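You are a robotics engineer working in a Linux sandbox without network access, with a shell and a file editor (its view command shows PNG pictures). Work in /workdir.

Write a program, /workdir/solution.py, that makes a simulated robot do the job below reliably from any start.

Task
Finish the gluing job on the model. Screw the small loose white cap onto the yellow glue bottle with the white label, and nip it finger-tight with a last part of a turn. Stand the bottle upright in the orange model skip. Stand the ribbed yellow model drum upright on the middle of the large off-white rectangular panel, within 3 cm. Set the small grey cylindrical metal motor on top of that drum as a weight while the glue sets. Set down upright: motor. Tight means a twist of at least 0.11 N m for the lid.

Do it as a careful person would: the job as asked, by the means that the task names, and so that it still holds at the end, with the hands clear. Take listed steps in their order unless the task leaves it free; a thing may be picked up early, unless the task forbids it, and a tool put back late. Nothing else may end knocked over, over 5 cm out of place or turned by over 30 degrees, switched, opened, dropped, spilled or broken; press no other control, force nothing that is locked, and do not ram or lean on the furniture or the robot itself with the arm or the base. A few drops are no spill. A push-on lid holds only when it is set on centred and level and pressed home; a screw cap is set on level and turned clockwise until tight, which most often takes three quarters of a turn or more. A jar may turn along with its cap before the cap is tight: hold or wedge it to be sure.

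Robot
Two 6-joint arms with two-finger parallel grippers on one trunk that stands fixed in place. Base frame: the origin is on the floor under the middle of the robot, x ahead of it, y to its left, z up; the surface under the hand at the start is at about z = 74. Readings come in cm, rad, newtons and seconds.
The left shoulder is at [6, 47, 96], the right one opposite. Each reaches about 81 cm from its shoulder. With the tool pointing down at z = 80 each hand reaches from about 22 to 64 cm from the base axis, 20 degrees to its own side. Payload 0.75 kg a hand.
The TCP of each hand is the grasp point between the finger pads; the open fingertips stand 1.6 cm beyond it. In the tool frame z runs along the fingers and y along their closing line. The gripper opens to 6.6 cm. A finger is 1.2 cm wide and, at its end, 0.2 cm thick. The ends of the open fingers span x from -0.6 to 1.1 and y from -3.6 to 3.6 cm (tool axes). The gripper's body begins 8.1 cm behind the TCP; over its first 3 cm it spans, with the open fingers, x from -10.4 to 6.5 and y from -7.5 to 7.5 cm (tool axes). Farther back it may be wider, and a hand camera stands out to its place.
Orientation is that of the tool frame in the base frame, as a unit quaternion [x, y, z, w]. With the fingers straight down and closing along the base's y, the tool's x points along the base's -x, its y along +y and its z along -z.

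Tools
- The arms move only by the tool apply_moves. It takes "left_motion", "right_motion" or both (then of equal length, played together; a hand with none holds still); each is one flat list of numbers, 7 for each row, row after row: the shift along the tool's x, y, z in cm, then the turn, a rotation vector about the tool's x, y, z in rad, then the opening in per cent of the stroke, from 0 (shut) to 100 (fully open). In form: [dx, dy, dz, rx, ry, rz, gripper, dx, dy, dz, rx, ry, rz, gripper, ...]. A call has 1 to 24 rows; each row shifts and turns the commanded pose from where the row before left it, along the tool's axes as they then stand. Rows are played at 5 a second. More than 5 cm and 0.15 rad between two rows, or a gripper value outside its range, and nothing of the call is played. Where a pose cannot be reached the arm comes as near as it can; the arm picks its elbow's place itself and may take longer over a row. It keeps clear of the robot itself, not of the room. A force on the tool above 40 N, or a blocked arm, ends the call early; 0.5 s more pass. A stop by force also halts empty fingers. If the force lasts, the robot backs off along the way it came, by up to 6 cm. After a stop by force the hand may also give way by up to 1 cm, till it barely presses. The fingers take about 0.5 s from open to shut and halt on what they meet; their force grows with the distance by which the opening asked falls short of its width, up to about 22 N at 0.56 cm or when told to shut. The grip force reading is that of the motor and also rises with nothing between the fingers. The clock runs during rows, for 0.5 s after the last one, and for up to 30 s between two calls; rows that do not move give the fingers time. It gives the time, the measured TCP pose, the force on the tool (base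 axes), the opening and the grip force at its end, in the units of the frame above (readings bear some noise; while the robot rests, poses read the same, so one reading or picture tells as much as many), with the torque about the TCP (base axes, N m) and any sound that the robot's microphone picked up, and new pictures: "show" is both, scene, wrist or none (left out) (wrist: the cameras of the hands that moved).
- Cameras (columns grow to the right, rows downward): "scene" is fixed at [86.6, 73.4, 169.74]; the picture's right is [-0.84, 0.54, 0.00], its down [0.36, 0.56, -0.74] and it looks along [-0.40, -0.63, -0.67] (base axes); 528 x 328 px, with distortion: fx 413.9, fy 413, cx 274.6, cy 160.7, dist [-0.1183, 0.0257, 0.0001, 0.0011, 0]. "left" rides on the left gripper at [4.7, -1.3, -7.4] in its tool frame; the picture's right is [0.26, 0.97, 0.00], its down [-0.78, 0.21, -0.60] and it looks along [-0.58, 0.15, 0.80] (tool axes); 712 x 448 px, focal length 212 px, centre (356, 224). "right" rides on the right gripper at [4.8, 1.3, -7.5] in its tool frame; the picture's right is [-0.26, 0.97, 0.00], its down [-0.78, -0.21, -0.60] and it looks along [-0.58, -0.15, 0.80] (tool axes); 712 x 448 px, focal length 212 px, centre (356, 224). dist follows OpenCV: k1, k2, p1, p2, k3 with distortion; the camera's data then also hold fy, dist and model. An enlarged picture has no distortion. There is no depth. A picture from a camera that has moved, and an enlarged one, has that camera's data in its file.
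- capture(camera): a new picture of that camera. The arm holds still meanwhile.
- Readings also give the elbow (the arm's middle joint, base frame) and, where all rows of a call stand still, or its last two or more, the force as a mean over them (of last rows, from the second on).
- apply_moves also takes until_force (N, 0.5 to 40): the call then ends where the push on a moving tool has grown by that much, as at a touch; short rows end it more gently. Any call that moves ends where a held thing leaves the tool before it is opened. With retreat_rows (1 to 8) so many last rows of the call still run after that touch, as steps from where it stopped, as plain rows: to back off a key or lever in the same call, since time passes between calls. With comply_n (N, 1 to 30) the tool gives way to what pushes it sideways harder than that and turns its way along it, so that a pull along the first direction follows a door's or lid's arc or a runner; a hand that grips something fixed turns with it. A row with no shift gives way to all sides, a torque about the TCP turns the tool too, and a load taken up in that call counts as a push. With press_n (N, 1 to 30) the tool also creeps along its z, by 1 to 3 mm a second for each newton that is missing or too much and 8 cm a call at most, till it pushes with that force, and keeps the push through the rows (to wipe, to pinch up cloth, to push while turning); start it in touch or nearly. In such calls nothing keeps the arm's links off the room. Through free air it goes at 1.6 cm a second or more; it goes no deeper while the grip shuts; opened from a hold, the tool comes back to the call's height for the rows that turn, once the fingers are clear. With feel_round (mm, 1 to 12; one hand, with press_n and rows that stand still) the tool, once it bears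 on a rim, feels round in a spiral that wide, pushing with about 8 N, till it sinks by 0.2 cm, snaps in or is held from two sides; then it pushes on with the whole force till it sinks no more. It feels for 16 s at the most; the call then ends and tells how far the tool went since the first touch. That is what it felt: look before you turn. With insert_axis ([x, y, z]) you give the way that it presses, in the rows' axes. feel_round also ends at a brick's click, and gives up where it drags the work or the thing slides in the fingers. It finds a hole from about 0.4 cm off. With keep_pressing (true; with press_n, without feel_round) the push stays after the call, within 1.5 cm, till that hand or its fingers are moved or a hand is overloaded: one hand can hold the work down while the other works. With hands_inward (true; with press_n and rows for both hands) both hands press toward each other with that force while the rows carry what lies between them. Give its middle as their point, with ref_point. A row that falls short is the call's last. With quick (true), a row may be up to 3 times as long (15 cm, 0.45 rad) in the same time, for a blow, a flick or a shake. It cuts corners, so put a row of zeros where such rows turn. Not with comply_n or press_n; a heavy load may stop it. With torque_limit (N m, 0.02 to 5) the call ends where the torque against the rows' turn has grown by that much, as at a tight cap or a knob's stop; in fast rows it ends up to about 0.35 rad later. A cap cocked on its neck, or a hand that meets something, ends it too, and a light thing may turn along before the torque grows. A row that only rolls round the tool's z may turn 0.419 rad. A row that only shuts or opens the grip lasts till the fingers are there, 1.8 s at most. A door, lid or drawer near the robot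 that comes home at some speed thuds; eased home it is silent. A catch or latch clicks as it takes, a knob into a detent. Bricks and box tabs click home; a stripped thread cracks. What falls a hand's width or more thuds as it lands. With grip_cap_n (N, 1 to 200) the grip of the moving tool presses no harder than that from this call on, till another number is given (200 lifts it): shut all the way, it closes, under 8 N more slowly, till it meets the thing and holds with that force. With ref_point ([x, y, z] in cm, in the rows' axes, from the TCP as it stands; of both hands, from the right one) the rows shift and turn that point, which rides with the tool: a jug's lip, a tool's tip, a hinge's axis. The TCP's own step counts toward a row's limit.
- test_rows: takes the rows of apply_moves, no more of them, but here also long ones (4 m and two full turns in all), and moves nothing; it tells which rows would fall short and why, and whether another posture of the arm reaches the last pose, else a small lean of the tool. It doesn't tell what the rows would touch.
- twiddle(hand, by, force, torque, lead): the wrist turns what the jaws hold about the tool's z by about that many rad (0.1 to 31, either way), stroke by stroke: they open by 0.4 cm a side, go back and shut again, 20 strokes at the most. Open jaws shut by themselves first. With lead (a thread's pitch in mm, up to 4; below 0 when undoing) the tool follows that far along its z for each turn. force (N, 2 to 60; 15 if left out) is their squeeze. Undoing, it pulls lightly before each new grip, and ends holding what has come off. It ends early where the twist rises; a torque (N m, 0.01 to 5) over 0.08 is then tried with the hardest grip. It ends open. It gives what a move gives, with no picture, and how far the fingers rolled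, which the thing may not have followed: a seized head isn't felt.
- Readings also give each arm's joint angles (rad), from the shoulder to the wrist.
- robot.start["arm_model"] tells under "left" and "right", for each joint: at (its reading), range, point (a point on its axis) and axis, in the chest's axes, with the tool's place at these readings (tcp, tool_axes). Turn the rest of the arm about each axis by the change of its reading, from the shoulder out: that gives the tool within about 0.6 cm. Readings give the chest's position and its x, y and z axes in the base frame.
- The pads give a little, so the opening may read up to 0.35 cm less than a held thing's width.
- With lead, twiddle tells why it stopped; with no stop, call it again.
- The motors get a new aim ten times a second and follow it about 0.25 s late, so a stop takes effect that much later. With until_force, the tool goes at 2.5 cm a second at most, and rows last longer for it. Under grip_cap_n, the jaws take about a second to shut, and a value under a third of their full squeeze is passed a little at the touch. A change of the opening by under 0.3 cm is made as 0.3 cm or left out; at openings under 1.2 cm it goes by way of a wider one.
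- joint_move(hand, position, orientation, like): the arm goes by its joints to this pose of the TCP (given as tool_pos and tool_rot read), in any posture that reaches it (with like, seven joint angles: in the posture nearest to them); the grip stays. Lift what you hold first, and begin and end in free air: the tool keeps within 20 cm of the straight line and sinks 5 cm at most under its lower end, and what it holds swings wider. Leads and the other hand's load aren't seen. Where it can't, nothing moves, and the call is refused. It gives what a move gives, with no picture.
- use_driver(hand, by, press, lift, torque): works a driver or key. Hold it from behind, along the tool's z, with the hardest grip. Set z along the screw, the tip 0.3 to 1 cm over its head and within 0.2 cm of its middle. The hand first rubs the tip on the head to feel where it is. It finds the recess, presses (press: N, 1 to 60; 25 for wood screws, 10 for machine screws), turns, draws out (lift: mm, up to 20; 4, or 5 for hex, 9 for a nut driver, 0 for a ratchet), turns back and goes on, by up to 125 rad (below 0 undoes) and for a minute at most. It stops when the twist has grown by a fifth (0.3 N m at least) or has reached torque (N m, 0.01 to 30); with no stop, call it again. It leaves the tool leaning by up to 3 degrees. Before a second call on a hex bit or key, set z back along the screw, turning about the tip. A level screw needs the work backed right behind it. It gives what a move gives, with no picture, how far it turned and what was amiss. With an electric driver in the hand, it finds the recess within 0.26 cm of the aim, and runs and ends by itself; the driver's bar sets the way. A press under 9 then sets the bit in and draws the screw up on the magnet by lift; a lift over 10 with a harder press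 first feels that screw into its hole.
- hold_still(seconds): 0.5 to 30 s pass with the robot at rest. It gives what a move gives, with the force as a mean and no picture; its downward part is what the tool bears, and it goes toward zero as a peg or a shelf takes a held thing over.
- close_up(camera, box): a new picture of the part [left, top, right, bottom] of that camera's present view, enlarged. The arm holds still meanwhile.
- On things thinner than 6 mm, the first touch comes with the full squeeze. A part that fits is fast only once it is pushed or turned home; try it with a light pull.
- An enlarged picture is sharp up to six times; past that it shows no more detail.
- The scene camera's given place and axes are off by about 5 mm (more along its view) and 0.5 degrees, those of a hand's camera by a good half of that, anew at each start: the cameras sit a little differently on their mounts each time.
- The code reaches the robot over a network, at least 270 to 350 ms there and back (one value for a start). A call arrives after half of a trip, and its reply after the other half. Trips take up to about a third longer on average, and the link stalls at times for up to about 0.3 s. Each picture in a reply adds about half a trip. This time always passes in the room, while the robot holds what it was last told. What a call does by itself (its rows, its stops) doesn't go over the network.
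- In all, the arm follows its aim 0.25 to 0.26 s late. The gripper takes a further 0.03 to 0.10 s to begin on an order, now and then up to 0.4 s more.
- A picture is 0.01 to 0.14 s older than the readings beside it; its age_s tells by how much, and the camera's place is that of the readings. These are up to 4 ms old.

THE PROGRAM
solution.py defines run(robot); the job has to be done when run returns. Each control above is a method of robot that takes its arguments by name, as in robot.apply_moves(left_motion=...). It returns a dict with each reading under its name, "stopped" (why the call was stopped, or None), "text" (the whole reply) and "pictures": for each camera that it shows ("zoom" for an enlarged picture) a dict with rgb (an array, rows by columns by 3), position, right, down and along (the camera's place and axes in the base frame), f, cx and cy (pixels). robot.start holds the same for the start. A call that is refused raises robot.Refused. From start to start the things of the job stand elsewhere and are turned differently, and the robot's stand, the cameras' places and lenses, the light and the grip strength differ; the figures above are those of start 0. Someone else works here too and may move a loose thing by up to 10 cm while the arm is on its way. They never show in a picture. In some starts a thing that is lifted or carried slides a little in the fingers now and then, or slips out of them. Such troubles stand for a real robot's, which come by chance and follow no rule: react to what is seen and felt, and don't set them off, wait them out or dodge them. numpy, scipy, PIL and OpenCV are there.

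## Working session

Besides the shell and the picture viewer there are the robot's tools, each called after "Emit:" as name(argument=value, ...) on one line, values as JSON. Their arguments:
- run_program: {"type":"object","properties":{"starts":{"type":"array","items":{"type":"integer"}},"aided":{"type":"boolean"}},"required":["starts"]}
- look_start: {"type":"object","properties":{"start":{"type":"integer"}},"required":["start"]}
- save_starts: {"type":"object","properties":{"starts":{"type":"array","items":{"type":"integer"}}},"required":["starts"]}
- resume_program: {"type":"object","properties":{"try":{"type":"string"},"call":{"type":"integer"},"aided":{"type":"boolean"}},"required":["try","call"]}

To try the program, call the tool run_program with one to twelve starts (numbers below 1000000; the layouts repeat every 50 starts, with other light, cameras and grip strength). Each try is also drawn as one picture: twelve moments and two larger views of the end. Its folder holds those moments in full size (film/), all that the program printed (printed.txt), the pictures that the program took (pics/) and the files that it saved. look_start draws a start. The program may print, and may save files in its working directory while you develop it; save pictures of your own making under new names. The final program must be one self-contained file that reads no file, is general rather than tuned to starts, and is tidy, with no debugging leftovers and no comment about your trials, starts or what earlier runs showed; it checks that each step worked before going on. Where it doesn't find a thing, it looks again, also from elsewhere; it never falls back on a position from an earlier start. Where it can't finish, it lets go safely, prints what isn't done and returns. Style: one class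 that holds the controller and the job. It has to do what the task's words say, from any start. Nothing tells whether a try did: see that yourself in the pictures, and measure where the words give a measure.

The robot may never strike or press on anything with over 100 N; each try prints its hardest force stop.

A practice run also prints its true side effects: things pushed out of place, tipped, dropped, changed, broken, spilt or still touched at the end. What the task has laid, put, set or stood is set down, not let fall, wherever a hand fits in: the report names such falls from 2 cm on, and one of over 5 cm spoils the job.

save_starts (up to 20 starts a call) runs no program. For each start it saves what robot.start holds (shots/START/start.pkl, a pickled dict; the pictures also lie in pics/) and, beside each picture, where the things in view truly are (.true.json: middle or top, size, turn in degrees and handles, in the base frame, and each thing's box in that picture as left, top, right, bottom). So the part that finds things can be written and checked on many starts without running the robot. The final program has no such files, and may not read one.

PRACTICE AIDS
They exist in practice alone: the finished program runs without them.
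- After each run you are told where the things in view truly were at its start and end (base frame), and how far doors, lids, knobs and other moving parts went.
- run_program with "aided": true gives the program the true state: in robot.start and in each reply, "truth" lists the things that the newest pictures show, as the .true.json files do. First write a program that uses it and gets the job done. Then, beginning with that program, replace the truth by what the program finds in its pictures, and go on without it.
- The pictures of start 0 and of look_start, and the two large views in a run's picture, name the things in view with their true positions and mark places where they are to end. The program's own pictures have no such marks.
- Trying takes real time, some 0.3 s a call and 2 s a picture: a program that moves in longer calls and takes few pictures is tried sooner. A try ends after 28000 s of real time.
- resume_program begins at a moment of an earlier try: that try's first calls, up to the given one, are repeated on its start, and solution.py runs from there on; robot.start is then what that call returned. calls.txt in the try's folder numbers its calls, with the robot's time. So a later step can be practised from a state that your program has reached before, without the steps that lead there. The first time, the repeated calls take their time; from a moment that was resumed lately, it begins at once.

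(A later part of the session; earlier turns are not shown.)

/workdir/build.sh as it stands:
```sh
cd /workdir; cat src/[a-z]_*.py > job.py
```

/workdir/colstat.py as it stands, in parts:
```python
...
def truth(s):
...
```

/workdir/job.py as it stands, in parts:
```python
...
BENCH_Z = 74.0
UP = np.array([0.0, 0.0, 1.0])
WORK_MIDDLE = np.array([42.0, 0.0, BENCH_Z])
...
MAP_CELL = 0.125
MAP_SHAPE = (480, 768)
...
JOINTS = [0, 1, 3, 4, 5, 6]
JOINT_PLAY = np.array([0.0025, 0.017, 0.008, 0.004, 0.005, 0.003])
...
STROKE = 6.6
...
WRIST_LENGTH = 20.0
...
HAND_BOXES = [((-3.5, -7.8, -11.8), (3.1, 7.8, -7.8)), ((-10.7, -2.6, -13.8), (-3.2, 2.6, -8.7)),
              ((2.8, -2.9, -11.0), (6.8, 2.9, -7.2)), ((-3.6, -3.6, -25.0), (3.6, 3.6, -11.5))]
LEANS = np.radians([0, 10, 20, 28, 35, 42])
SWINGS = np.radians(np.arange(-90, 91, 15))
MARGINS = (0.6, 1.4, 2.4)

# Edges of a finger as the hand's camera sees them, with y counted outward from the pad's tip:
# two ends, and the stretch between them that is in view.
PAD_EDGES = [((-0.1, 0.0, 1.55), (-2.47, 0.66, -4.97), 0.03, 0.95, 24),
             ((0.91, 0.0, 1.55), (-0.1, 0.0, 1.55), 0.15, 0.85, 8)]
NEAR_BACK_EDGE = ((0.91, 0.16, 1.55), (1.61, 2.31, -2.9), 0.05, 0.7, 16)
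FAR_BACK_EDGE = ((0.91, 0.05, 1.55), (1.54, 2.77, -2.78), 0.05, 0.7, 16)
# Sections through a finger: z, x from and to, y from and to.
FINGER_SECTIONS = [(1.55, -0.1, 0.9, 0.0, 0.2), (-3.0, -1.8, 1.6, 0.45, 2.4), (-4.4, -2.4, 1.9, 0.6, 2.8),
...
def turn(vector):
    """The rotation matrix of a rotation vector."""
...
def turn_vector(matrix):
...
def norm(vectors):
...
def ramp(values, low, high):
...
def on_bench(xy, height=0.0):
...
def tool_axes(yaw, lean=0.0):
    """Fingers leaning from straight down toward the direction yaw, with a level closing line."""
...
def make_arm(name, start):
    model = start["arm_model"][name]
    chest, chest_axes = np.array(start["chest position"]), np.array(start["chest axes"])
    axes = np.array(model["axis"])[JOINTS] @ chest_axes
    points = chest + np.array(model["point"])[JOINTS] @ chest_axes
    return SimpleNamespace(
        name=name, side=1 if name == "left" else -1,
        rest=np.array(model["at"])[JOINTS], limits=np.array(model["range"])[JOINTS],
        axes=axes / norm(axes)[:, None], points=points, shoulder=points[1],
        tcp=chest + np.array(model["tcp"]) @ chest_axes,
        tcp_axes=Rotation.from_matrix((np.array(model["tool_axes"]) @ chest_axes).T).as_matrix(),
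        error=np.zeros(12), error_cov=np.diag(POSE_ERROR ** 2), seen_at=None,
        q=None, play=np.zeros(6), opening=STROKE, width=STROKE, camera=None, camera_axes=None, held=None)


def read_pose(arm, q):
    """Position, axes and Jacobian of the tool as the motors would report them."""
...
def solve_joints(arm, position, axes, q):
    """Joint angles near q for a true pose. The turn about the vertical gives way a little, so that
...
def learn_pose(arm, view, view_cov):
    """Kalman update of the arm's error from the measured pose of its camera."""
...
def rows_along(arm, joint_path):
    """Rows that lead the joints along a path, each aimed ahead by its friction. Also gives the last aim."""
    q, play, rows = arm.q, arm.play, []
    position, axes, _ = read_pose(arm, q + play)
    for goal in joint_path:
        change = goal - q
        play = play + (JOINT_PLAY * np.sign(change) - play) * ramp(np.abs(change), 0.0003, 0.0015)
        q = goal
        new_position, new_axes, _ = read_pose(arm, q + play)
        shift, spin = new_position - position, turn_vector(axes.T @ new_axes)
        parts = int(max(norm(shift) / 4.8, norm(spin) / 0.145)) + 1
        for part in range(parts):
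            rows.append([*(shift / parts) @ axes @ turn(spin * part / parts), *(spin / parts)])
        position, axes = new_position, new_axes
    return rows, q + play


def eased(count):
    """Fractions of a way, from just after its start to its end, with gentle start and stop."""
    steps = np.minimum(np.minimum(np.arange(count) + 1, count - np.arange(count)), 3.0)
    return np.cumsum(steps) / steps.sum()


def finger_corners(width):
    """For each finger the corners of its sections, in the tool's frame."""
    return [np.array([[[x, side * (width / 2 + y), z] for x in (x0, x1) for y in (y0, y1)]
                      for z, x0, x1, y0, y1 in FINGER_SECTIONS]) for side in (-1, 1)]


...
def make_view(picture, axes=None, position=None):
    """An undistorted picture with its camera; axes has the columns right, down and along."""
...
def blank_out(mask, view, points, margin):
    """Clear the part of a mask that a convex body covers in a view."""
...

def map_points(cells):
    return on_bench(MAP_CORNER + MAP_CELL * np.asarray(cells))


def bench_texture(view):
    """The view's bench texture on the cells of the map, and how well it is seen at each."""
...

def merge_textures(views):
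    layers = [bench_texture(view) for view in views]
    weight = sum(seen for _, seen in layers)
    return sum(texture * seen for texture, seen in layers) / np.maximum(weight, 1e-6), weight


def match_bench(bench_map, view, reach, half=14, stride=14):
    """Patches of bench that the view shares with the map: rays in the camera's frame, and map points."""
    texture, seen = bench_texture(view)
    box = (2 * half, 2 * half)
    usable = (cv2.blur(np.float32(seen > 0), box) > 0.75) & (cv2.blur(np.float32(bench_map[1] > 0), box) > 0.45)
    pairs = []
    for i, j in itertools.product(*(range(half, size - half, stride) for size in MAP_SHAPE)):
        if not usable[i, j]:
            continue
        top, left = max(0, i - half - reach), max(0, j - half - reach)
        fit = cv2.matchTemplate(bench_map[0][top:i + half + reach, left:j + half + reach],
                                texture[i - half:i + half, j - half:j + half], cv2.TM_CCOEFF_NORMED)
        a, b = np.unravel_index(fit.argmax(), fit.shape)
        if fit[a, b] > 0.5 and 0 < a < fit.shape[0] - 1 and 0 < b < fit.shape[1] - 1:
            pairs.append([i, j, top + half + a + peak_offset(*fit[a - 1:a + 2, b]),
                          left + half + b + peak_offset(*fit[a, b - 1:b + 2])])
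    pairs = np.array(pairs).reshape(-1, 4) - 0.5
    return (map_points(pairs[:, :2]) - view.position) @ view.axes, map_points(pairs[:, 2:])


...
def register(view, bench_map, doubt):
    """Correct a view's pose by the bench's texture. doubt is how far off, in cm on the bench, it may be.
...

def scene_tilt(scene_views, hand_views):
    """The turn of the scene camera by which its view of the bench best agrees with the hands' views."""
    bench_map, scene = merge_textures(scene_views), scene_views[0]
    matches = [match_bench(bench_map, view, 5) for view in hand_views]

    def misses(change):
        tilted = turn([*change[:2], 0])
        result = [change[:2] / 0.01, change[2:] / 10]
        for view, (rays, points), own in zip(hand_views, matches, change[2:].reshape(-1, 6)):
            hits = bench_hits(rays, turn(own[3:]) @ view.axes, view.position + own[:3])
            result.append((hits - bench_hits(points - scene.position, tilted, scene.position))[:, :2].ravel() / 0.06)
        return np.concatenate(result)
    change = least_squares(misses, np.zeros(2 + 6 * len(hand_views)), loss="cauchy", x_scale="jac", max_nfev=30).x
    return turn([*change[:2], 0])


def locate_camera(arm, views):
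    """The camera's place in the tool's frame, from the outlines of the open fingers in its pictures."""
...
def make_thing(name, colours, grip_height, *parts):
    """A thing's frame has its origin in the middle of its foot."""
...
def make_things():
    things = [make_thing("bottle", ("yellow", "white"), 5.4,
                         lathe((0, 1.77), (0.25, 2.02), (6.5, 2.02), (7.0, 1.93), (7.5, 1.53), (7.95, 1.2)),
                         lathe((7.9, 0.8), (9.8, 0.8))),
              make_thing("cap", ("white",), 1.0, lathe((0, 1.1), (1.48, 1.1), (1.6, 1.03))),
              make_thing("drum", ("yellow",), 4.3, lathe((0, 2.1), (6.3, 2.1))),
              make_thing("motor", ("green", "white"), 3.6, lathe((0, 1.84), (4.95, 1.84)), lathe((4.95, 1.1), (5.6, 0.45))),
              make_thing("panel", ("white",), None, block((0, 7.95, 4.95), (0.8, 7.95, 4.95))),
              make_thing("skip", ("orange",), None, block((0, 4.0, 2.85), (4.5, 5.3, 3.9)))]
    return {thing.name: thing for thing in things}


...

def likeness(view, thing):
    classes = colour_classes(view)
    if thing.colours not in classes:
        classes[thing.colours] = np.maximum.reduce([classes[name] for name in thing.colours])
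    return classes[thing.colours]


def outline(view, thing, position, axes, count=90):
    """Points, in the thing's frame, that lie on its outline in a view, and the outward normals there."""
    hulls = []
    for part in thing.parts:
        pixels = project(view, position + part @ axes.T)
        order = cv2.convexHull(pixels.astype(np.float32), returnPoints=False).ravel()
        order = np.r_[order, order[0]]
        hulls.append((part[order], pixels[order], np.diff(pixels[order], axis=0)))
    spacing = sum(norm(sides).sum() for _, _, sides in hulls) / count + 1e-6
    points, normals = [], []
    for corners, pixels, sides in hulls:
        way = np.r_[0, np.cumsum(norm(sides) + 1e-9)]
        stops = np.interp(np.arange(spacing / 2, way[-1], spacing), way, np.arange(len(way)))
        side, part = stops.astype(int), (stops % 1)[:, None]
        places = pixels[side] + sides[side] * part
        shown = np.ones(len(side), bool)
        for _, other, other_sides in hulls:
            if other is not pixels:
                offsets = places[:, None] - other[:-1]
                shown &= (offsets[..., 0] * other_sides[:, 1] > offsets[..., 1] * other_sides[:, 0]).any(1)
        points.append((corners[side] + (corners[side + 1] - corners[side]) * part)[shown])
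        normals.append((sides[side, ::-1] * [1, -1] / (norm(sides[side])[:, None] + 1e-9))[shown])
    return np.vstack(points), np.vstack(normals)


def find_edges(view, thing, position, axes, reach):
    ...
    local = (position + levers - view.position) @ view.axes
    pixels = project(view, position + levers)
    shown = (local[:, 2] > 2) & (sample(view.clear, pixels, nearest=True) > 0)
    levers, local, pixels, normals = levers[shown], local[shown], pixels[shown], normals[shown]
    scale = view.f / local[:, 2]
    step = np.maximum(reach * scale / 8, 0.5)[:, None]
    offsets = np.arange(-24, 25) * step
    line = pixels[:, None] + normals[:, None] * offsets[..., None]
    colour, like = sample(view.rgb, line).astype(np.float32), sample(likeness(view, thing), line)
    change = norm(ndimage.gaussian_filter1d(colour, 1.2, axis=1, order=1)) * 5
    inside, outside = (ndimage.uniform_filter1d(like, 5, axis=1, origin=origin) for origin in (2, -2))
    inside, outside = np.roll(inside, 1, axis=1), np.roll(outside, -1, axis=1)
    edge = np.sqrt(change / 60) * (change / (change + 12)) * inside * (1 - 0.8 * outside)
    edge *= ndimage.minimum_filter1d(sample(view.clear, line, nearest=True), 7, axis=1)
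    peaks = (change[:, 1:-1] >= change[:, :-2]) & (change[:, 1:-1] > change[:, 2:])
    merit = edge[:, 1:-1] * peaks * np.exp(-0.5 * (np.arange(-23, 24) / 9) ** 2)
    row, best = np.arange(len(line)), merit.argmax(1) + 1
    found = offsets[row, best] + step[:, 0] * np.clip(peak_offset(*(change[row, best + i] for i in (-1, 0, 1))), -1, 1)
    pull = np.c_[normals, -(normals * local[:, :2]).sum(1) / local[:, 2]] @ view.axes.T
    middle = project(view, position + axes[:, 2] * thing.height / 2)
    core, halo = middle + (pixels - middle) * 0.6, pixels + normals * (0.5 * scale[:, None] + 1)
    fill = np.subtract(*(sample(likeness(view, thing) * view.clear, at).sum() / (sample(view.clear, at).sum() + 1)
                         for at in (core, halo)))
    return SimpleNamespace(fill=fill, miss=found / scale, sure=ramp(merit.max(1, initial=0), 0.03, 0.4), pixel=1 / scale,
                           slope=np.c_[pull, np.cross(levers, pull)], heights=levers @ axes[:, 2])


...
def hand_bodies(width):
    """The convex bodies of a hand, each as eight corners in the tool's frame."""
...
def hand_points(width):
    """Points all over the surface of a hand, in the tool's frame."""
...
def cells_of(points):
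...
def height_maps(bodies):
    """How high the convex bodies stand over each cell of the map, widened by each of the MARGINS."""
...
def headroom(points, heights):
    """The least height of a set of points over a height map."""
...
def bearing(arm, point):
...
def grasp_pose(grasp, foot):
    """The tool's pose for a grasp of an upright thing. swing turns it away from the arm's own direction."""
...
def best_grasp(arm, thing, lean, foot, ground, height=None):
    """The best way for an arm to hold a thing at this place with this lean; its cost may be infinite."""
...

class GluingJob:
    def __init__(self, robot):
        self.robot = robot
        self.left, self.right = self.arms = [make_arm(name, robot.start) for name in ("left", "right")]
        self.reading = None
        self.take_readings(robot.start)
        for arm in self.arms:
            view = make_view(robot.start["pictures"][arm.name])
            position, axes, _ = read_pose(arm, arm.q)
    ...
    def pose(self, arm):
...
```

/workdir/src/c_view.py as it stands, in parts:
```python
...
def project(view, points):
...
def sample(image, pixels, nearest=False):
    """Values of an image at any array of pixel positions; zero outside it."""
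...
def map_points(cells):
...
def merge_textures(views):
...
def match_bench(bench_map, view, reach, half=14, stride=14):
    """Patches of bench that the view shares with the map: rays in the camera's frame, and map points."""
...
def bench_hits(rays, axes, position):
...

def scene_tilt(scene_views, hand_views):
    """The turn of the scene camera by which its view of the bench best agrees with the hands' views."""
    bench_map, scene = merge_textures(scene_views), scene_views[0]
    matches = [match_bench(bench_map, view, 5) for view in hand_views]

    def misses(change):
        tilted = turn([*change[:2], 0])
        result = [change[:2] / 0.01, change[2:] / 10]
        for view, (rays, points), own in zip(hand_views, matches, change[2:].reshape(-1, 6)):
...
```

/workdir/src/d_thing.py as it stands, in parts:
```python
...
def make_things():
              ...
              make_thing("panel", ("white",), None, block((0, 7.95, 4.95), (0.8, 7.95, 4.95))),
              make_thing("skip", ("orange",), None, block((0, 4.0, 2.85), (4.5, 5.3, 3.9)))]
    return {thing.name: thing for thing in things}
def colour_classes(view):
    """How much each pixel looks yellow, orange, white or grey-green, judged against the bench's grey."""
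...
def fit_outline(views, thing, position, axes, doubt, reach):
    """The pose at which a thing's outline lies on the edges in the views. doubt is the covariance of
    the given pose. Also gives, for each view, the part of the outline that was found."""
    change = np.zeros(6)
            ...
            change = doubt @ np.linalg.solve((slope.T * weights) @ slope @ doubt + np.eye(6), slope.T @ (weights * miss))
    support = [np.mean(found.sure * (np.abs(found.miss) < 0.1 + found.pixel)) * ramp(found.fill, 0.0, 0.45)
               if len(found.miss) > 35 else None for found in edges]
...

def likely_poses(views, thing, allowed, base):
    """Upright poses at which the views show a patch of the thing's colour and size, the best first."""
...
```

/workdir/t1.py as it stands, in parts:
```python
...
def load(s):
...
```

View /workdir/v/fit.png

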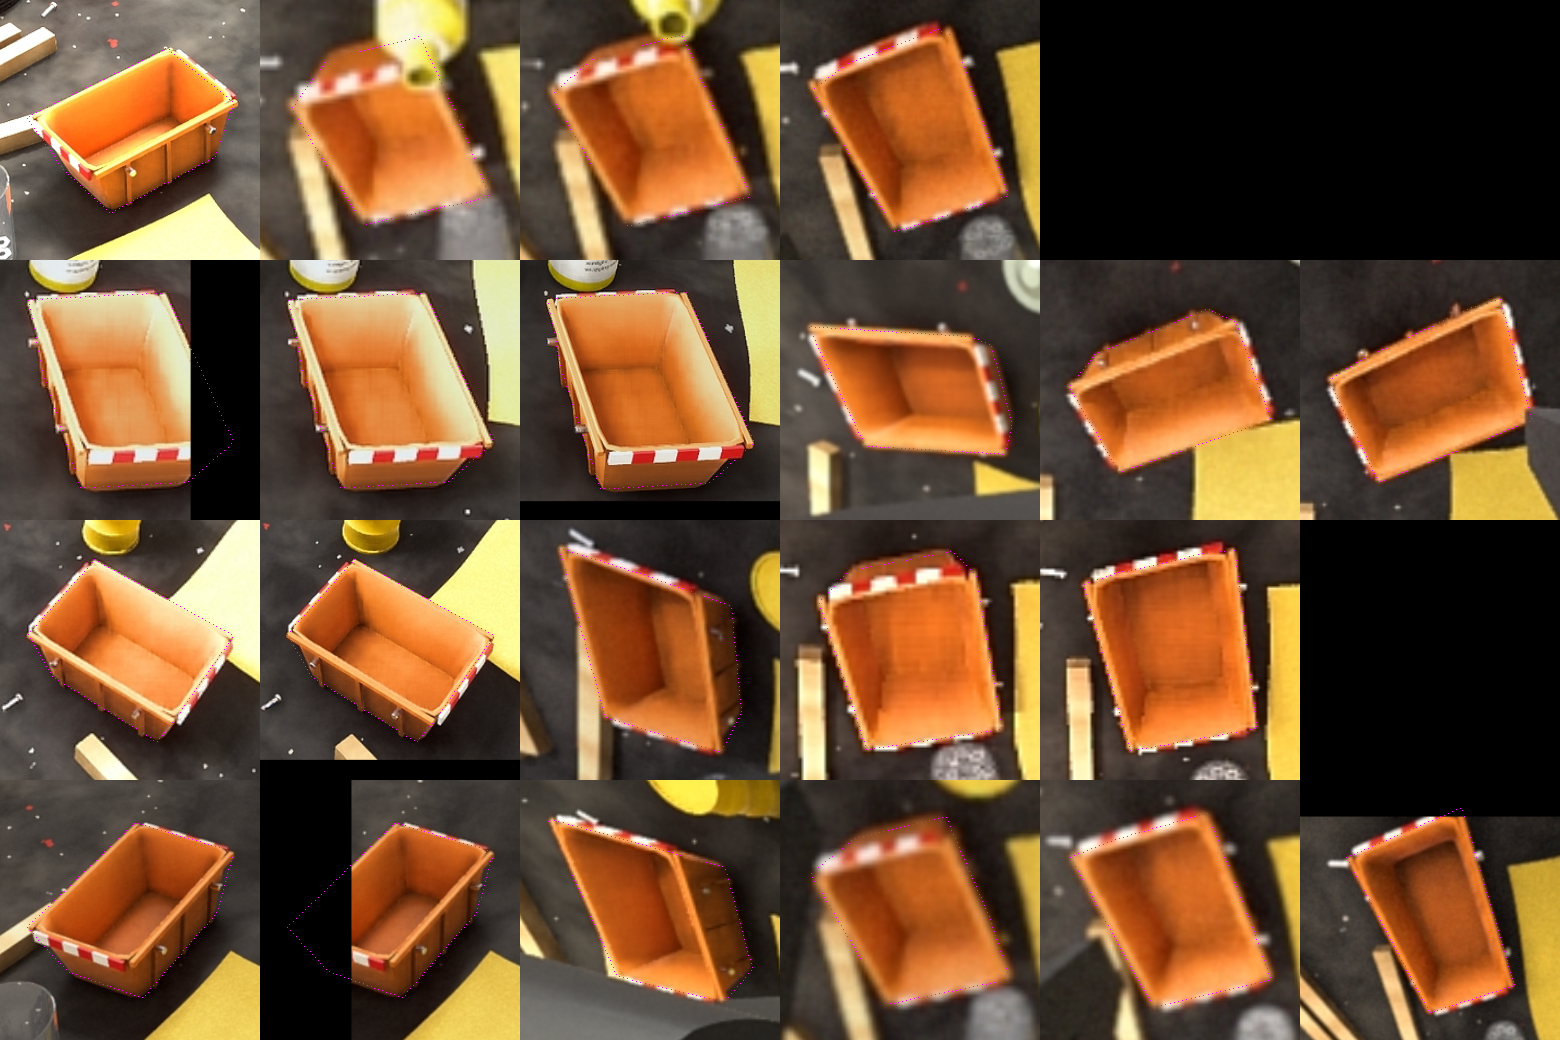

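```bash
cd /workdir && python3 - <<'E'
s=open('src/d_thing.py').read()
s=s.replace('"skip", ("orange",)','"skip", ("orange", "white")')
s=s.replace('''    the given pose. Also gives, for each view, the part of the outline that was found."""''','''    the given pose; its score, from 0 to 1, is the part of the outline that the better views show."""''')
a=s.index("    support = [np.mean"); b=s.index("def likely_poses")
s=s[:a]+'''    shown = {}
    for view, found in zip(views, edges):
        if len(found.miss) > 35:
            part = np.mean(found.sure * (np.abs(found.miss) < 0.1 + found.pixel)) * ramp(found.fill, 0.0, 0.45)
            shown[tuple(view.position)] = max(part, shown.get(tuple(view.position), 0))
    score = np.mean(sorted(shown.values())[len(shown) // 3:]) if shown else math.nan
    return SimpleNamespace(position=position + change[:3], axes=turn(change[3:]) @ axes, score=score)


def fit_upright(views, thing, position, axes):
    return fit_outline(views, thing, position, axes, np.diag([1, 1, 0, 0, 0, 0 if thing.round else 0.2]) ** 2, 0.6)


'''+s[b:]
s=s.replace('''def likely_poses''','''def bodies_of(thing):
    return [thing.position + part @ thing.axes.T for part in thing.parts]


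def likely_poses''')
open('src/d_thing.py','w').write(s)

s=open('src/c_view.py').read()
s=s.replace('''def scene_tilt(''','''def bare_bench(bench_map, scene_views, hand_views):
    """The cells of the map where the cameras agree on bench texture and nothing lies."""
    agreed = np.zeros(MAP_SHAPE, np.uint8)
    for view in hand_views:
        rays, points = match_bench(bench_map, view, 4)
        agreed[cells_of(points[norm(bench_hits(rays, view.axes, view.position) - points) < 0.15])] = 1
    agreed = cv2.morphologyEx(agreed, cv2.MORPH_CLOSE, np.ones((31, 31), np.uint8))
    places = map_points(np.dstack(np.mgrid[:MAP_SHAPE[0], :MAP_SHAPE[1]]))
    litter = np.ones(MAP_SHAPE, np.float32)
    for view in scene_views + hand_views:
        pixels = project(view, places)
        coloured = np.maximum.reduce([colour_classes(view)[name] for name in ("yellow", "orange", "white")])
        litter = np.where(sample(view.clear, pixels, nearest=True), np.minimum(litter, sample(coloured, pixels)), litter)
    return cv2.dilate(agreed, np.ones((15, 15), np.uint8)) * (cv2.blur(litter, (6, 6)) < 0.35)


def scene_tilt(''')
open('src/c_view.py','w').write(s)
E
cat > t10.py <<'E'
import pickle,sys,time
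from t5 import *
ims=[]
for s in [2,4,11,12,14,16,19,20,30,31,32,39]:
    sv,hv,tr=pickle.load(open(f'v/cal{s}.pkl','rb'))
    t=time.time(); free=bare_bench(merge_textures(sv),sv,hv); 
    places = map_points(np.dstack(np.mgrid[:MAP_SHAPE[0], :MAP_SHAPE[1]]))
    im=np.zeros(MAP_SHAPE+(3,),np.uint8)
    for v in sv:
        px=project(v,places); m=sample(v.clear,px,nearest=True)>0; im[m]=sample(v.rgb,px)[m]
    im[...,2]=np.where(free,np.minimum(255,im[...,2].astype(int)+90),im[...,2])
    ims.append(cv2.resize(im,None,fx=.65,fy=.65,interpolation=cv2.INTER_AREA))
print(time.time()-t)
cv2.imwrite('v/free.png',np.vstack([np.hstack(ims[i:i+3]) for i in range(0,12,3)])[...,::-1])
E
sh build.sh; python3 t10.py
```

```text
3.4986817836761475
```

View /workdir/v/free.png

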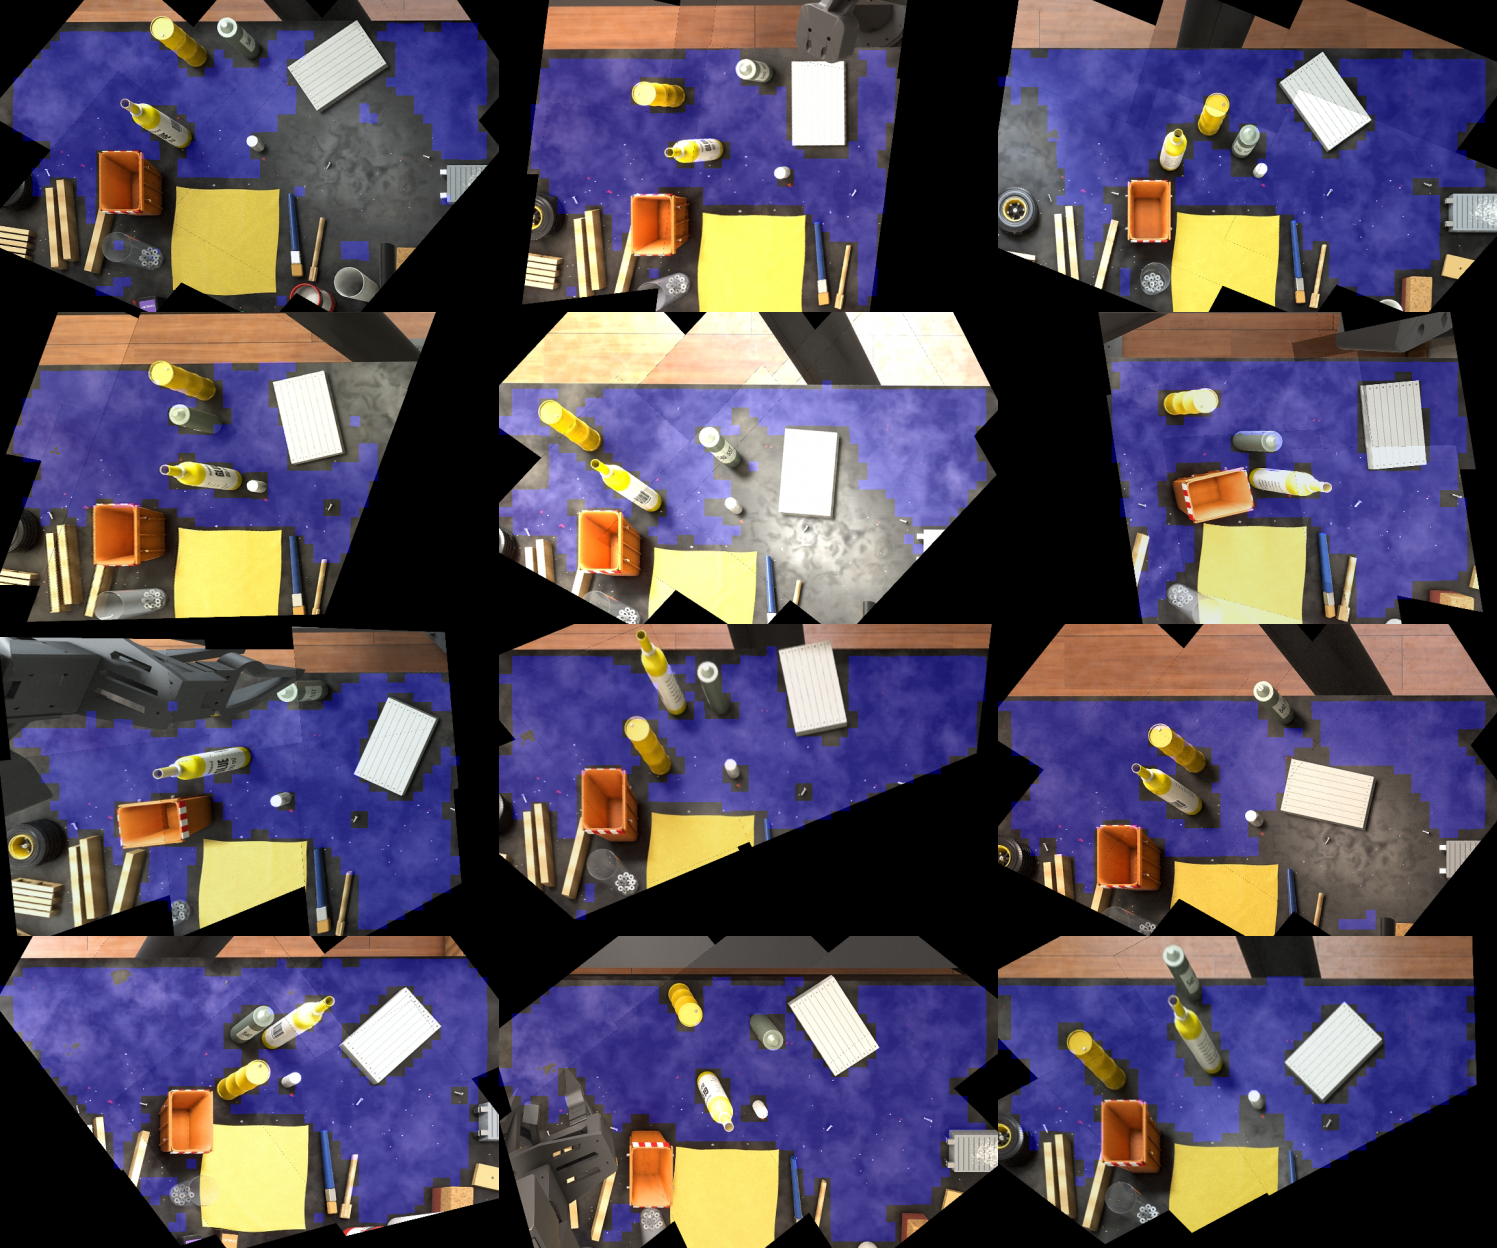

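```bash
cd /workdir && python3 - <<'E'
s=open('src/c_view.py').read()
a=s.index("def merge_textures"); b=s.index("def match_bench")
s=s[:a]+'''def merge_textures(layers):
    weight = sum(seen for _, seen in layers)
    return sum(texture * seen for texture, seen in layers) / np.maximum(weight, 1e-6), weight


'''+s[b:]
s=s.replace("bench_map, scene = merge_textures(scene_views), scene_views[0]\n    matches","matches")
s=s.replace("def scene_tilt(scene_views, hand_views):","def scene_tilt(scene, bench_map, hand_views):")
a=s.index("def bare_bench"); b=s.index("def scene_tilt")
s=s[:a]+'''def bare_bench(scene_map, hand_views):
    """The cells of the map where two cameras agree on the bench's texture and nothing lies."""
    places = map_points(np.dstack(np.mgrid[:MAP_SHAPE[0], :MAP_SHAPE[1]]))
    layers = [bench_texture(view) for view in hand_views]
    agreed, litter = np.zeros(MAP_SHAPE, np.uint8), np.ones(MAP_SHAPE, np.float32)
    for index, view in enumerate(hand_views):
        rays, points = match_bench(merge_textures([scene_map] + layers[:index] + layers[index + 1:]), view, 4)
        agreed[cells_of(points[norm(bench_hits(rays, view.axes, view.position) - points) < 0.15])] = 1
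        pixels = project(view, places)
        coloured = sample(likeness(view, ("yellow", "orange", "white")), pixels)
        litter = np.where(sample(view.clear, pixels, nearest=True), np.minimum(litter, coloured), litter)
    agreed = cv2.dilate(cv2.morphologyEx(agreed, cv2.MORPH_CLOSE, np.ones((31, 31))), np.ones((15, 15)))
    return agreed * (cv2.blur(litter, (6, 6)) < 0.3)


'''+s[b:]
open('src/c_view.py','w').write(s)
s=open('src/d_thing.py').read()
a=s.index("def likeness"); b=s.index("def outline")
s=s[:a]+'''def likeness(view, colours):
    classes = colour_classes(view)
    if colours not in classes:
        classes[colours] = np.maximum.reduce([classes[name] for name in colours]) * view.clear
    return classes[colours]


'''+s[b:]
s=s.replace("likeness(view, thing) * view.clear","likeness(view, thing.colours)").replace("likeness(view, thing),","likeness(view, thing.colours),")
open('src/d_thing.py','w').write(s)

s=open('src/g_ctrl.py').read()
a=s.index("class GluingJob"); 
s=s[:a]+'''class Setback(Exception):
    """A step did not work out. The job looks at the bench again and goes on from what it finds."""


class GluingJob:
    def __init__(self, robot):
        self.robot = robot
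        self.left, self.right = self.arms = [make_arm(name, robot.start) for name in ("left", "right")]
        self.reading = None
        self.take_readings(robot.start)
        for arm in self.arms:
            view = make_view(robot.start["pictures"][arm.name])
            position, axes, _ = read_pose(arm, arm.q)
            arm.camera, arm.camera_axes = (view.position - position) @ axes, axes.T @ view.axes
        self.scene_picture = robot.start["pictures"]["scene"]
        self.scene = make_view(self.scene_picture)
        self.bench_map = self.spots = None
        self.things = make_things()
        self.bottle, self.cap, self.drum, self.motor, self.panel, self.skip = self.things

    # Moving

    def take_readings(self, reply):
        """Note where the joints stand; the pose readings are finer than those of the joints."""
        self.reading = reply
        for arm in self.arms:
            q = np.array(reply[arm.name + "_joint angles"])[JOINTS]
            position, axes, jacobian = read_pose(arm, q)
            read_axes = Rotation.from_quat(reply[arm.name + "_tool_rot"]).as_matrix()
            weights = np.array([0.1, 0.1, 0.1, 1, 1, 1])
            miss = np.r_[reply[arm.name + "_tool_pos"] - position, turn_vector(read_axes @ axes.T)] * weights
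            jacobian = jacobian * weights[:, None]
            q = q + np.linalg.solve(jacobian.T @ jacobian + 0.3 * np.eye(6), jacobian.T @ miss)
            if arm.q is not None:
                arm.play = np.clip(arm.play + arm.q - q, -2 * JOINT_PLAY, 2 * JOINT_PLAY)
            arm.q, arm.width = q, reply[arm.name + "_grip_width"]

    def play_rows(self, arm, rows, **options):
        """Play rows of six numbers with the arm's present opening."""
        percent = float(np.clip(100 * arm.opening / STROKE, 0, 100))
        for first in range(0, len(rows), 24):
            motion = [float(value) for row in rows[first:first + 24] for value in (*row, percent)]
            reply = self.robot.apply_moves(**{arm.name + "_motion": motion}, **options)
            if reply["stopped"]:
                break
        return reply

    def follow(self, arm, joint_path, **options):
        """Lead the joints along a path. Gives why the arm stopped early, or None."""
        rows, aim = rows_along(arm, joint_path)
        reply = self.play_rows(arm, rows, **options)
        arm.play = aim - arm.q
        self.take_readings(reply)
        if reply["stopped"]:
            arm.play = np.zeros(6)
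        return reply["stopped"]

    def pose(self, arm):
        return true_pose(arm, arm.q)[:2]

    def move(self, arm, *poses, step=2.5, **options):
        """Go straight from pose to pose, with a gentle start and stop."""
        poses = [self.pose(arm), *poses]
        spins = [turn_vector(after[1] @ before[1].T) for before, after in zip(poses, poses[1:])]
        way = np.cumsum([0] + [max(norm(after[0] - before[0]) / step, norm(spin) / 0.1, 1e-3)
                               for before, after, spin in zip(poses, poses[1:], spins)])
        q, path = arm.q, []
        for stop in np.interp(eased(way[-1]) * way[-1], way, np.arange(len(way))):
            leg = min(int(stop), len(spins) - 1)
            (start, axes), end, part = poses[leg], poses[leg + 1][0], stop - leg
            q = solve_joints(arm, start + (end - start) * part, turn(spins[leg] * part) @ axes, q)
            path.append(q)
        stopped = self.follow(arm, path, **options)
        if stopped and "until_force" not in options:
            raise Setback(f"the {arm.name} arm stopped: {stopped}")
        return stopped

    def settle(self, arm, position, axes, tolerance=0.15):
        """Go to a pose nearby, and again while friction leaves the hand short of it."""
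        for _ in range(4):
            now, now_axes = self.pose(arm)
            if norm(now - position) < tolerance and norm(turn_vector(axes @ now_axes.T)[:2]) < 0.02:
                break
            self.move(arm, (position, axes), step=1.5)

    def ground(self, arm, *without):
        """Height maps of all that an arm has to keep clear of."""
        bodies = [body for thing in self.things if thing.position is not None and thing is not arm.held
                  and all(thing is not other for other in without) for body in bodies_of(thing)]
        other = self.other(arm)
        position, axes = self.pose(other)
        return height_maps(bodies + [position + body @ axes.T for body in hand_bodies(other.width)])

    def other(self, arm):
        return self.left if arm is self.right else self.right

    def travel(self, arm, position, axes):
        """Bring an empty hand to a pose: up as far as needed, across by the joints, and down."""
        heights, (start, start_axes) = self.ground(arm)[1], self.pose(arm)
        seed = np.r_[-bearing(arm, position), arm.rest[1:3], 0, arm.rest[4], 0]
        for level in BENCH_Z + np.array([8, 12, 16, 20, 25, 30]):
            ends = [np.r_[place[:2], max(place[2], level)] for place in (start, position)]
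            first, last = solve_joints(arm, ends[0], start_axes, arm.q), solve_joints(arm, ends[1], axes, seed)
            length = max(norm(ends[1] - ends[0]) / 3.5, np.abs(last - first).max() / 0.11)
            path = [first + (last - first) * part for part in eased(length)]
            if all(headroom(place + hand_points(STROKE) @ turned.T, heights) > 1.0
                   for place, turned, _ in (true_pose(arm, q) for q in path)):
                break
        if ends[0][2] > start[2]:
            self.move(arm, (ends[0], start_axes))
        stopped = self.follow(arm, path)
        if stopped:
            raise Setback(f"the {arm.name} arm stopped: {stopped}")
        if ends[1][2] > position[2]:
            self.move(arm, (position, axes))

    def park(self, arm):
        position = PARK * [1, arm.side, 1]
        if norm(self.pose(arm)[0] - position) > 3:
            self.travel(arm, position, tool_axes(bearing(arm, position)))

    def set_opening(self, arm, width, **options):
        arm.opening = width
        self.take_readings(self.play_rows(arm, [[0] * 6], **options))

    # Looking

    def hand_view(self, arm, picture):
        position, axes = self.pose(arm)
        view = make_view(picture, axes @ arm.camera_axes, position + axes @ arm.camera)
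        for body in hand_bodies(arm.width)[:-len(HAND_BOXES)]:
            blank_out(view.clear, view, position + body @ axes.T, view.f * 0.012)
        return view

    def scene_view(self, points):
        """An enlarged picture from the scene camera that holds these points, without the robot's arms."""
        local = (points - self.scene.position) @ make_view(self.scene_picture).axes
        rays = local[:, :2] / local[:, 2:]
        k1, k2 = self.scene_picture.get("dist", (0, 0))[:2]
        spread = np.minimum((rays ** 2).sum(1, keepdims=True), 1.0)
        pixels = self.scene.f * rays * (1 + k1 * spread + k2 * spread ** 2) + self.scene.centre
        picture = self.robot.close_up(camera="scene", box=zoom_box(pixels, self.scene.size))["pictures"]["zoom"]
        view = make_view(picture, self.scene.axes, self.scene.position)
        for arm in self.arms:
            position, axes = self.pose(arm)
            wrist, elbow = position - WRIST_LENGTH * axes[:, 2], np.array(self.reading[arm.name + "_elbow"])
            links = [np.vstack([end + 4 * np.vstack([np.eye(3), -np.eye(3)]) for end in (elbow, joint)])
                     for joint in (wrist, arm.shoulder)]
            for body in links + [position + body @ axes.T for body in hand_bodies(arm.width)]:
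                blank_out(view.clear, view, body, view.f * 0.002)
        return view

    def look(self, arm):
        """A picture from a hand, which also corrects what is known of the hand's pose."""
        view = self.hand_view(arm, self.robot.capture(camera=arm.name)["pictures"][arm.name])
        cov = register(view, self.bench_map, 1.2)
        if cov is not None:
            learn_pose(arm, view, cov)
            position, axes = self.pose(arm)
            view.position, view.axes = position + axes @ arm.camera, axes @ arm.camera_axes
        return view

    def map_bench(self):
        """Look over the bench with all three cameras and bring them into one frame. Gives the views."""
        shots = []
        for arm in self.arms:
            self.park(arm)
        for arm in self.arms:
            pictures = [self.robot.start["pictures"][arm.name]]
            for x, y, lean in LOOKOUTS:
                self.travel(arm, np.array([x, y * arm.side, LOOKOUT_Z]), tool_axes(0, lean))
                pictures.append(self.robot.capture(camera=arm.name)["pictures"][arm.name])
                shots.append((arm, arm.q, pictures[-1]))
            arm.camera = locate_camera(arm, [make_view(picture) for picture in pictures])
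            self.park(arm)
        scene_views = [self.scene_view(on_bench(list(itertools.product(xs, ys)))) for xs, ys in SCENE_TILES]
        hand_views, now = [], [arm.q for arm in self.arms]
        for arm, arm.q, picture in shots:
            hand_views.append(self.hand_view(arm, picture))
        scene_map = merge_textures([bench_texture(view) for view in scene_views])
        tilt = scene_tilt(self.scene, scene_map, [view for view in hand_views if register(view, scene_map, 4.0) is not None])
        for view in scene_views + [self.scene]:
            view.axes = tilt @ view.axes
        texture, seen = merge_textures([bench_texture(view) for view in scene_views])
        self.bench_map, matched = (texture, seen / 8), []
        for (arm, arm.q, _), view in zip(shots, hand_views):
            cov = register(view, self.bench_map, 4.0)
            if cov is not None:
                learn_pose(arm, view, cov)
                matched.append(view)
        self.left.q, self.right.q = now
        room = ndimage.distance_transform_edt(bare_bench(self.bench_map, matched)) * MAP_CELL
        self.spots = map_points(np.argwhere(room[::16, ::16] > 3.0) * 16)
        self.bench_map = merge_textures([self.bench_map] + [bench_texture(view) for view in matched])
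        return scene_views + matched

    def find(self, thing, views, base=0.0, near=None):
        """Search the views for a thing that stands apart from the others. Gives the best fit, or None."""
        def allowed(places):
            result = norm(places[..., :2] - (WORK_MIDDLE if near is None else near)[:2]) < (42 if near is None else 14)
            for other in self.things:
                if other is not thing and other.round and other.position is not None and not base:
                    result &= norm(places[..., :2] - other.position[:2]) > other.half[0] + 0.5
            return result
        fits = [fit_upright(views, thing, *pose) for pose in likely_poses(views, thing, allowed, base)[:5]]
        return max((fit for fit in fits if fit.score > FOUND), key=lambda fit: fit.score, default=None)
'''
open('src/g_ctrl.py','w').write(s)

s=open('src/d_thing.py').read()
s=s.replace("    things = [make_thing(\"bottle\"","    return [make_thing(\"bottle\"").replace("    return {thing.name: thing for thing in things}\n","")
open('src/d_thing.py','w').write(s)
s=open('src/b_arm.py').read()
a=s.index("def eased"); b=s.index("def finger_corners")
s=s[:a]+'''def eased(length):
    """Fractions of a way that is so many full steps long, with a gentle start and stop."""
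    count = max(1, math.ceil(length + min(2.0, length)))
    steps = np.minimum(np.minimum(np.arange(count) + 1, count - np.arange(count)), 3.0)
    return np.cumsum(steps) / steps.sum()


'''+s[b:]
s=s.replace('''        play = play + (JOINT_PLAY * np.sign(change) - play) * ramp(np.abs(change), 0.0003, 0.0015)''','''        lead = np.sign(change) * np.where(len(joint_path) < 3, np.maximum(0.85 * JOINT_PLAY, play * np.sign(change)), JOINT_PLAY)
        play = play + (lead - play) * ramp(np.abs(change), 0.0003, 0.0015)''')
s=s.replace('limits=np.array(model["range"])[JOINTS],','limits=np.array(model["range"])[JOINTS] + [[0.1, -0.1]],')
open('src/b_arm.py','w').write(s)
s=open('src/c_view.py').read()
s=s.replace('''def map_points''','''def zoom_box(pixels, size):
    """The box of an enlarged picture that holds these pixels."""
    half = size / 2 * np.clip((np.ptp(pixels, axis=0) / size).max(), 1 / 6, 1 / 1.5)
    middle = np.clip((pixels.min(0) + pixels.max(0)) / 2, half, size - half)
    return [int(round(value)) for value in (*(middle - half), *(middle + half))]


def map_points''')
open('src/c_view.py','w').write(s)
s=open('src/a_head.py').read()
s=s.replace('''MARGINS = (0.6, 1.4, 2.4)
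''','''MARGINS = (0.6, 1.4, 2.4)

# Places of the left hand, mirrored for the right one: at rest, and to look at the bench (x, y, lean).
PARK = np.array([24.0, 40.0, 100.0])
LOOKOUTS = [(27, 9, 0.0), (36, 24, 0.0), (44, 11, 0.15)]
LOOKOUT_Z = 102.0
SCENE_TILES = list(itertools.product([(21, 45), (43, 66)], [(-38, -11), (-13, 13), (11, 38)]))
FOUND = 0.6
''')
open('src/a_head.py','w').write(s)
E
sh build.sh; cat > dev.py <<'E'
import sys,pickle,time; sys.path.insert(0,'/workdir')
import job
from job import *
np.set_printoptions(precision=2,suppress=True,linewidth=170)
NAMES={'bottle':'glue bottle','cap':'lid','drum':'yellow model drum','motor':'drive motor','panel':'spare floor panel','skip':'model skip'}
class Spy:
    """passes calls on, keeps the truth and a log"""
    def __init__(s,robot):
        s.r=robot; s.start=robot.start; s.Refused=robot.Refused; s.truth={}; s.n=0; s.keep(robot.start)
    def keep(s,r):
        for t in r.get('truth',None) or []: s.truth[t['name']]=t
    def __getattr__(s,name):
        f=getattr(s.r,name)
        def g(**k):
            r=f(**k); s.n+=1; s.keep(r); s.last=r; return r
        return g
def overlay(v,items,name):
    im=v.rgb.copy(); k=2 if im.shape[1]<600 else 1.5
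    im[v.clear==0]=im[v.clear==0]//2+np.array([0,0,40],np.uint8)
    im=cv2.resize(im,None,fx=k,fy=k,interpolation=cv2.INTER_CUBIC)
    for th,pos,ax in items:
        pts,n=outline(v,th,pos,ax,120)
        for p in (project(v,pos+pts@ax.T)+0.5)*k-0.5: cv2.circle(im,(int(round(p[0])),int(round(p[1]))),1,(255,0,255),-1)
    cv2.imwrite(name,im[...,::-1])
def where(J,arm): 
    p,a=J.pose(arm); return '%s %s z%s'%(arm.name,p,a[:,2])
E
cat > solution.py <<'E'
import sys; sys.path.insert(0,'/workdir')
from dev import *
def run(robot):
    R=Spy(robot); J=GluingJob(R); t0=time.time()
    views=J.map_bench(); print('views',len(views),'spots',len(J.spots),time.time()-t0,R.n)
    for th in [J.drum,J.bottle,J.motor,J.cap,J.panel,J.skip]:
        f=J.find(th,views)
        if f: th.position,th.axes=f.position,f.axes; print(th.name,f.position[:2]-R.truth[NAMES[th.name]]['centre'][:2],round(f.score,2))
        else: print(th.name,'NOT FOUND')
    print(time.time()-t0)
    # pick the motor, look, put it back
    th=J.motor; best=None
    for arm in J.arms:
        for l in LEANS:
            g=best_grasp(arm,th,l,th.position,J.ground(arm,th)); g.cost+=3*l
            if best is None or g.cost<best.cost: best=g
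    g=best; arm=g.arm; print(arm.name,g.lean,g.swing,g.cost)
    p,a=grasp_pose(g,th.position)
    J.travel(arm,p+5.5*UP,a); print('hover err',J.pose(arm)[0]-p-5.5*UP)
    before=J.pose(arm); v=J.look(arm); print('look shift',J.pose(arm)[0]-before[0],np.degrees(turn_vector(J.pose(arm)[1]@before[1].T)))
    f=fit_upright([v],th,th.position,th.axes); print('fit',f.position-th.position,f.score); th.position=f.position
    overlay(v,[(t,t.position,t.axes) for t in J.things],'o1.png')
    p,a=grasp_pose(g,th.position); J.set_opening(arm,g.width)
    J.move(arm,(p+3*UP,a),(p,a),step=1.5); print('down err',J.pose(arm)[0]-p)
    for i in range(3):
        J.move(arm,(p,a)); print('  err',J.pose(arm)[0]-p,np.degrees(turn_vector(J.pose(arm)[1]@a.T)),arm.play/JOINT_PLAY)
    before=J.pose(arm); v=J.look(arm); print('look shift',J.pose(arm)[0]-before[0],np.degrees(turn_vector(J.pose(arm)[1]@before[1].T)))
    f=fit_upright([v],th,th.position,th.axes); print('fit',f.position-th.position,f.score)
    overlay(v,[(t,t.position,t.axes) for t in J.things],'o2.png')
    J.set_opening(arm,0); print('width',arm.width,R.last[arm.name+'_grip_force'])
    J.move(arm,(p+2*UP,a),step=1); print('up err',J.pose(arm)[0]-p-2*UP,arm.width)
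    v=J.look(arm); q,b=J.pose(arm)
    f=fit_outline([v],th,th.position+q-p,th.axes,np.diag([.3,.3,.3,.05,.05,0])**2,0.6); print('held',f.position-(th.position+q-p),np.degrees(turn_vector(f.axes)),f.score, R.truth[NAMES[th.name]])
    overlay(v,[(th,f.position,f.axes)],'o3.png')
    J.move(arm,(p-0.3*UP,a),step=1); print('set err',J.pose(arm)[0]-p,R.last[arm.name+'_contact_force'])
    J.set_opening(arm,g.width); print('open',J.pose(arm)[0]-p)
    J.move(arm,(p+7*UP,a)); v=J.look(arm)
    f=fit_upright([v],th,th.position,th.axes); print('fit',f.position-th.position,f.score)
E
```

```text
(no output)
```

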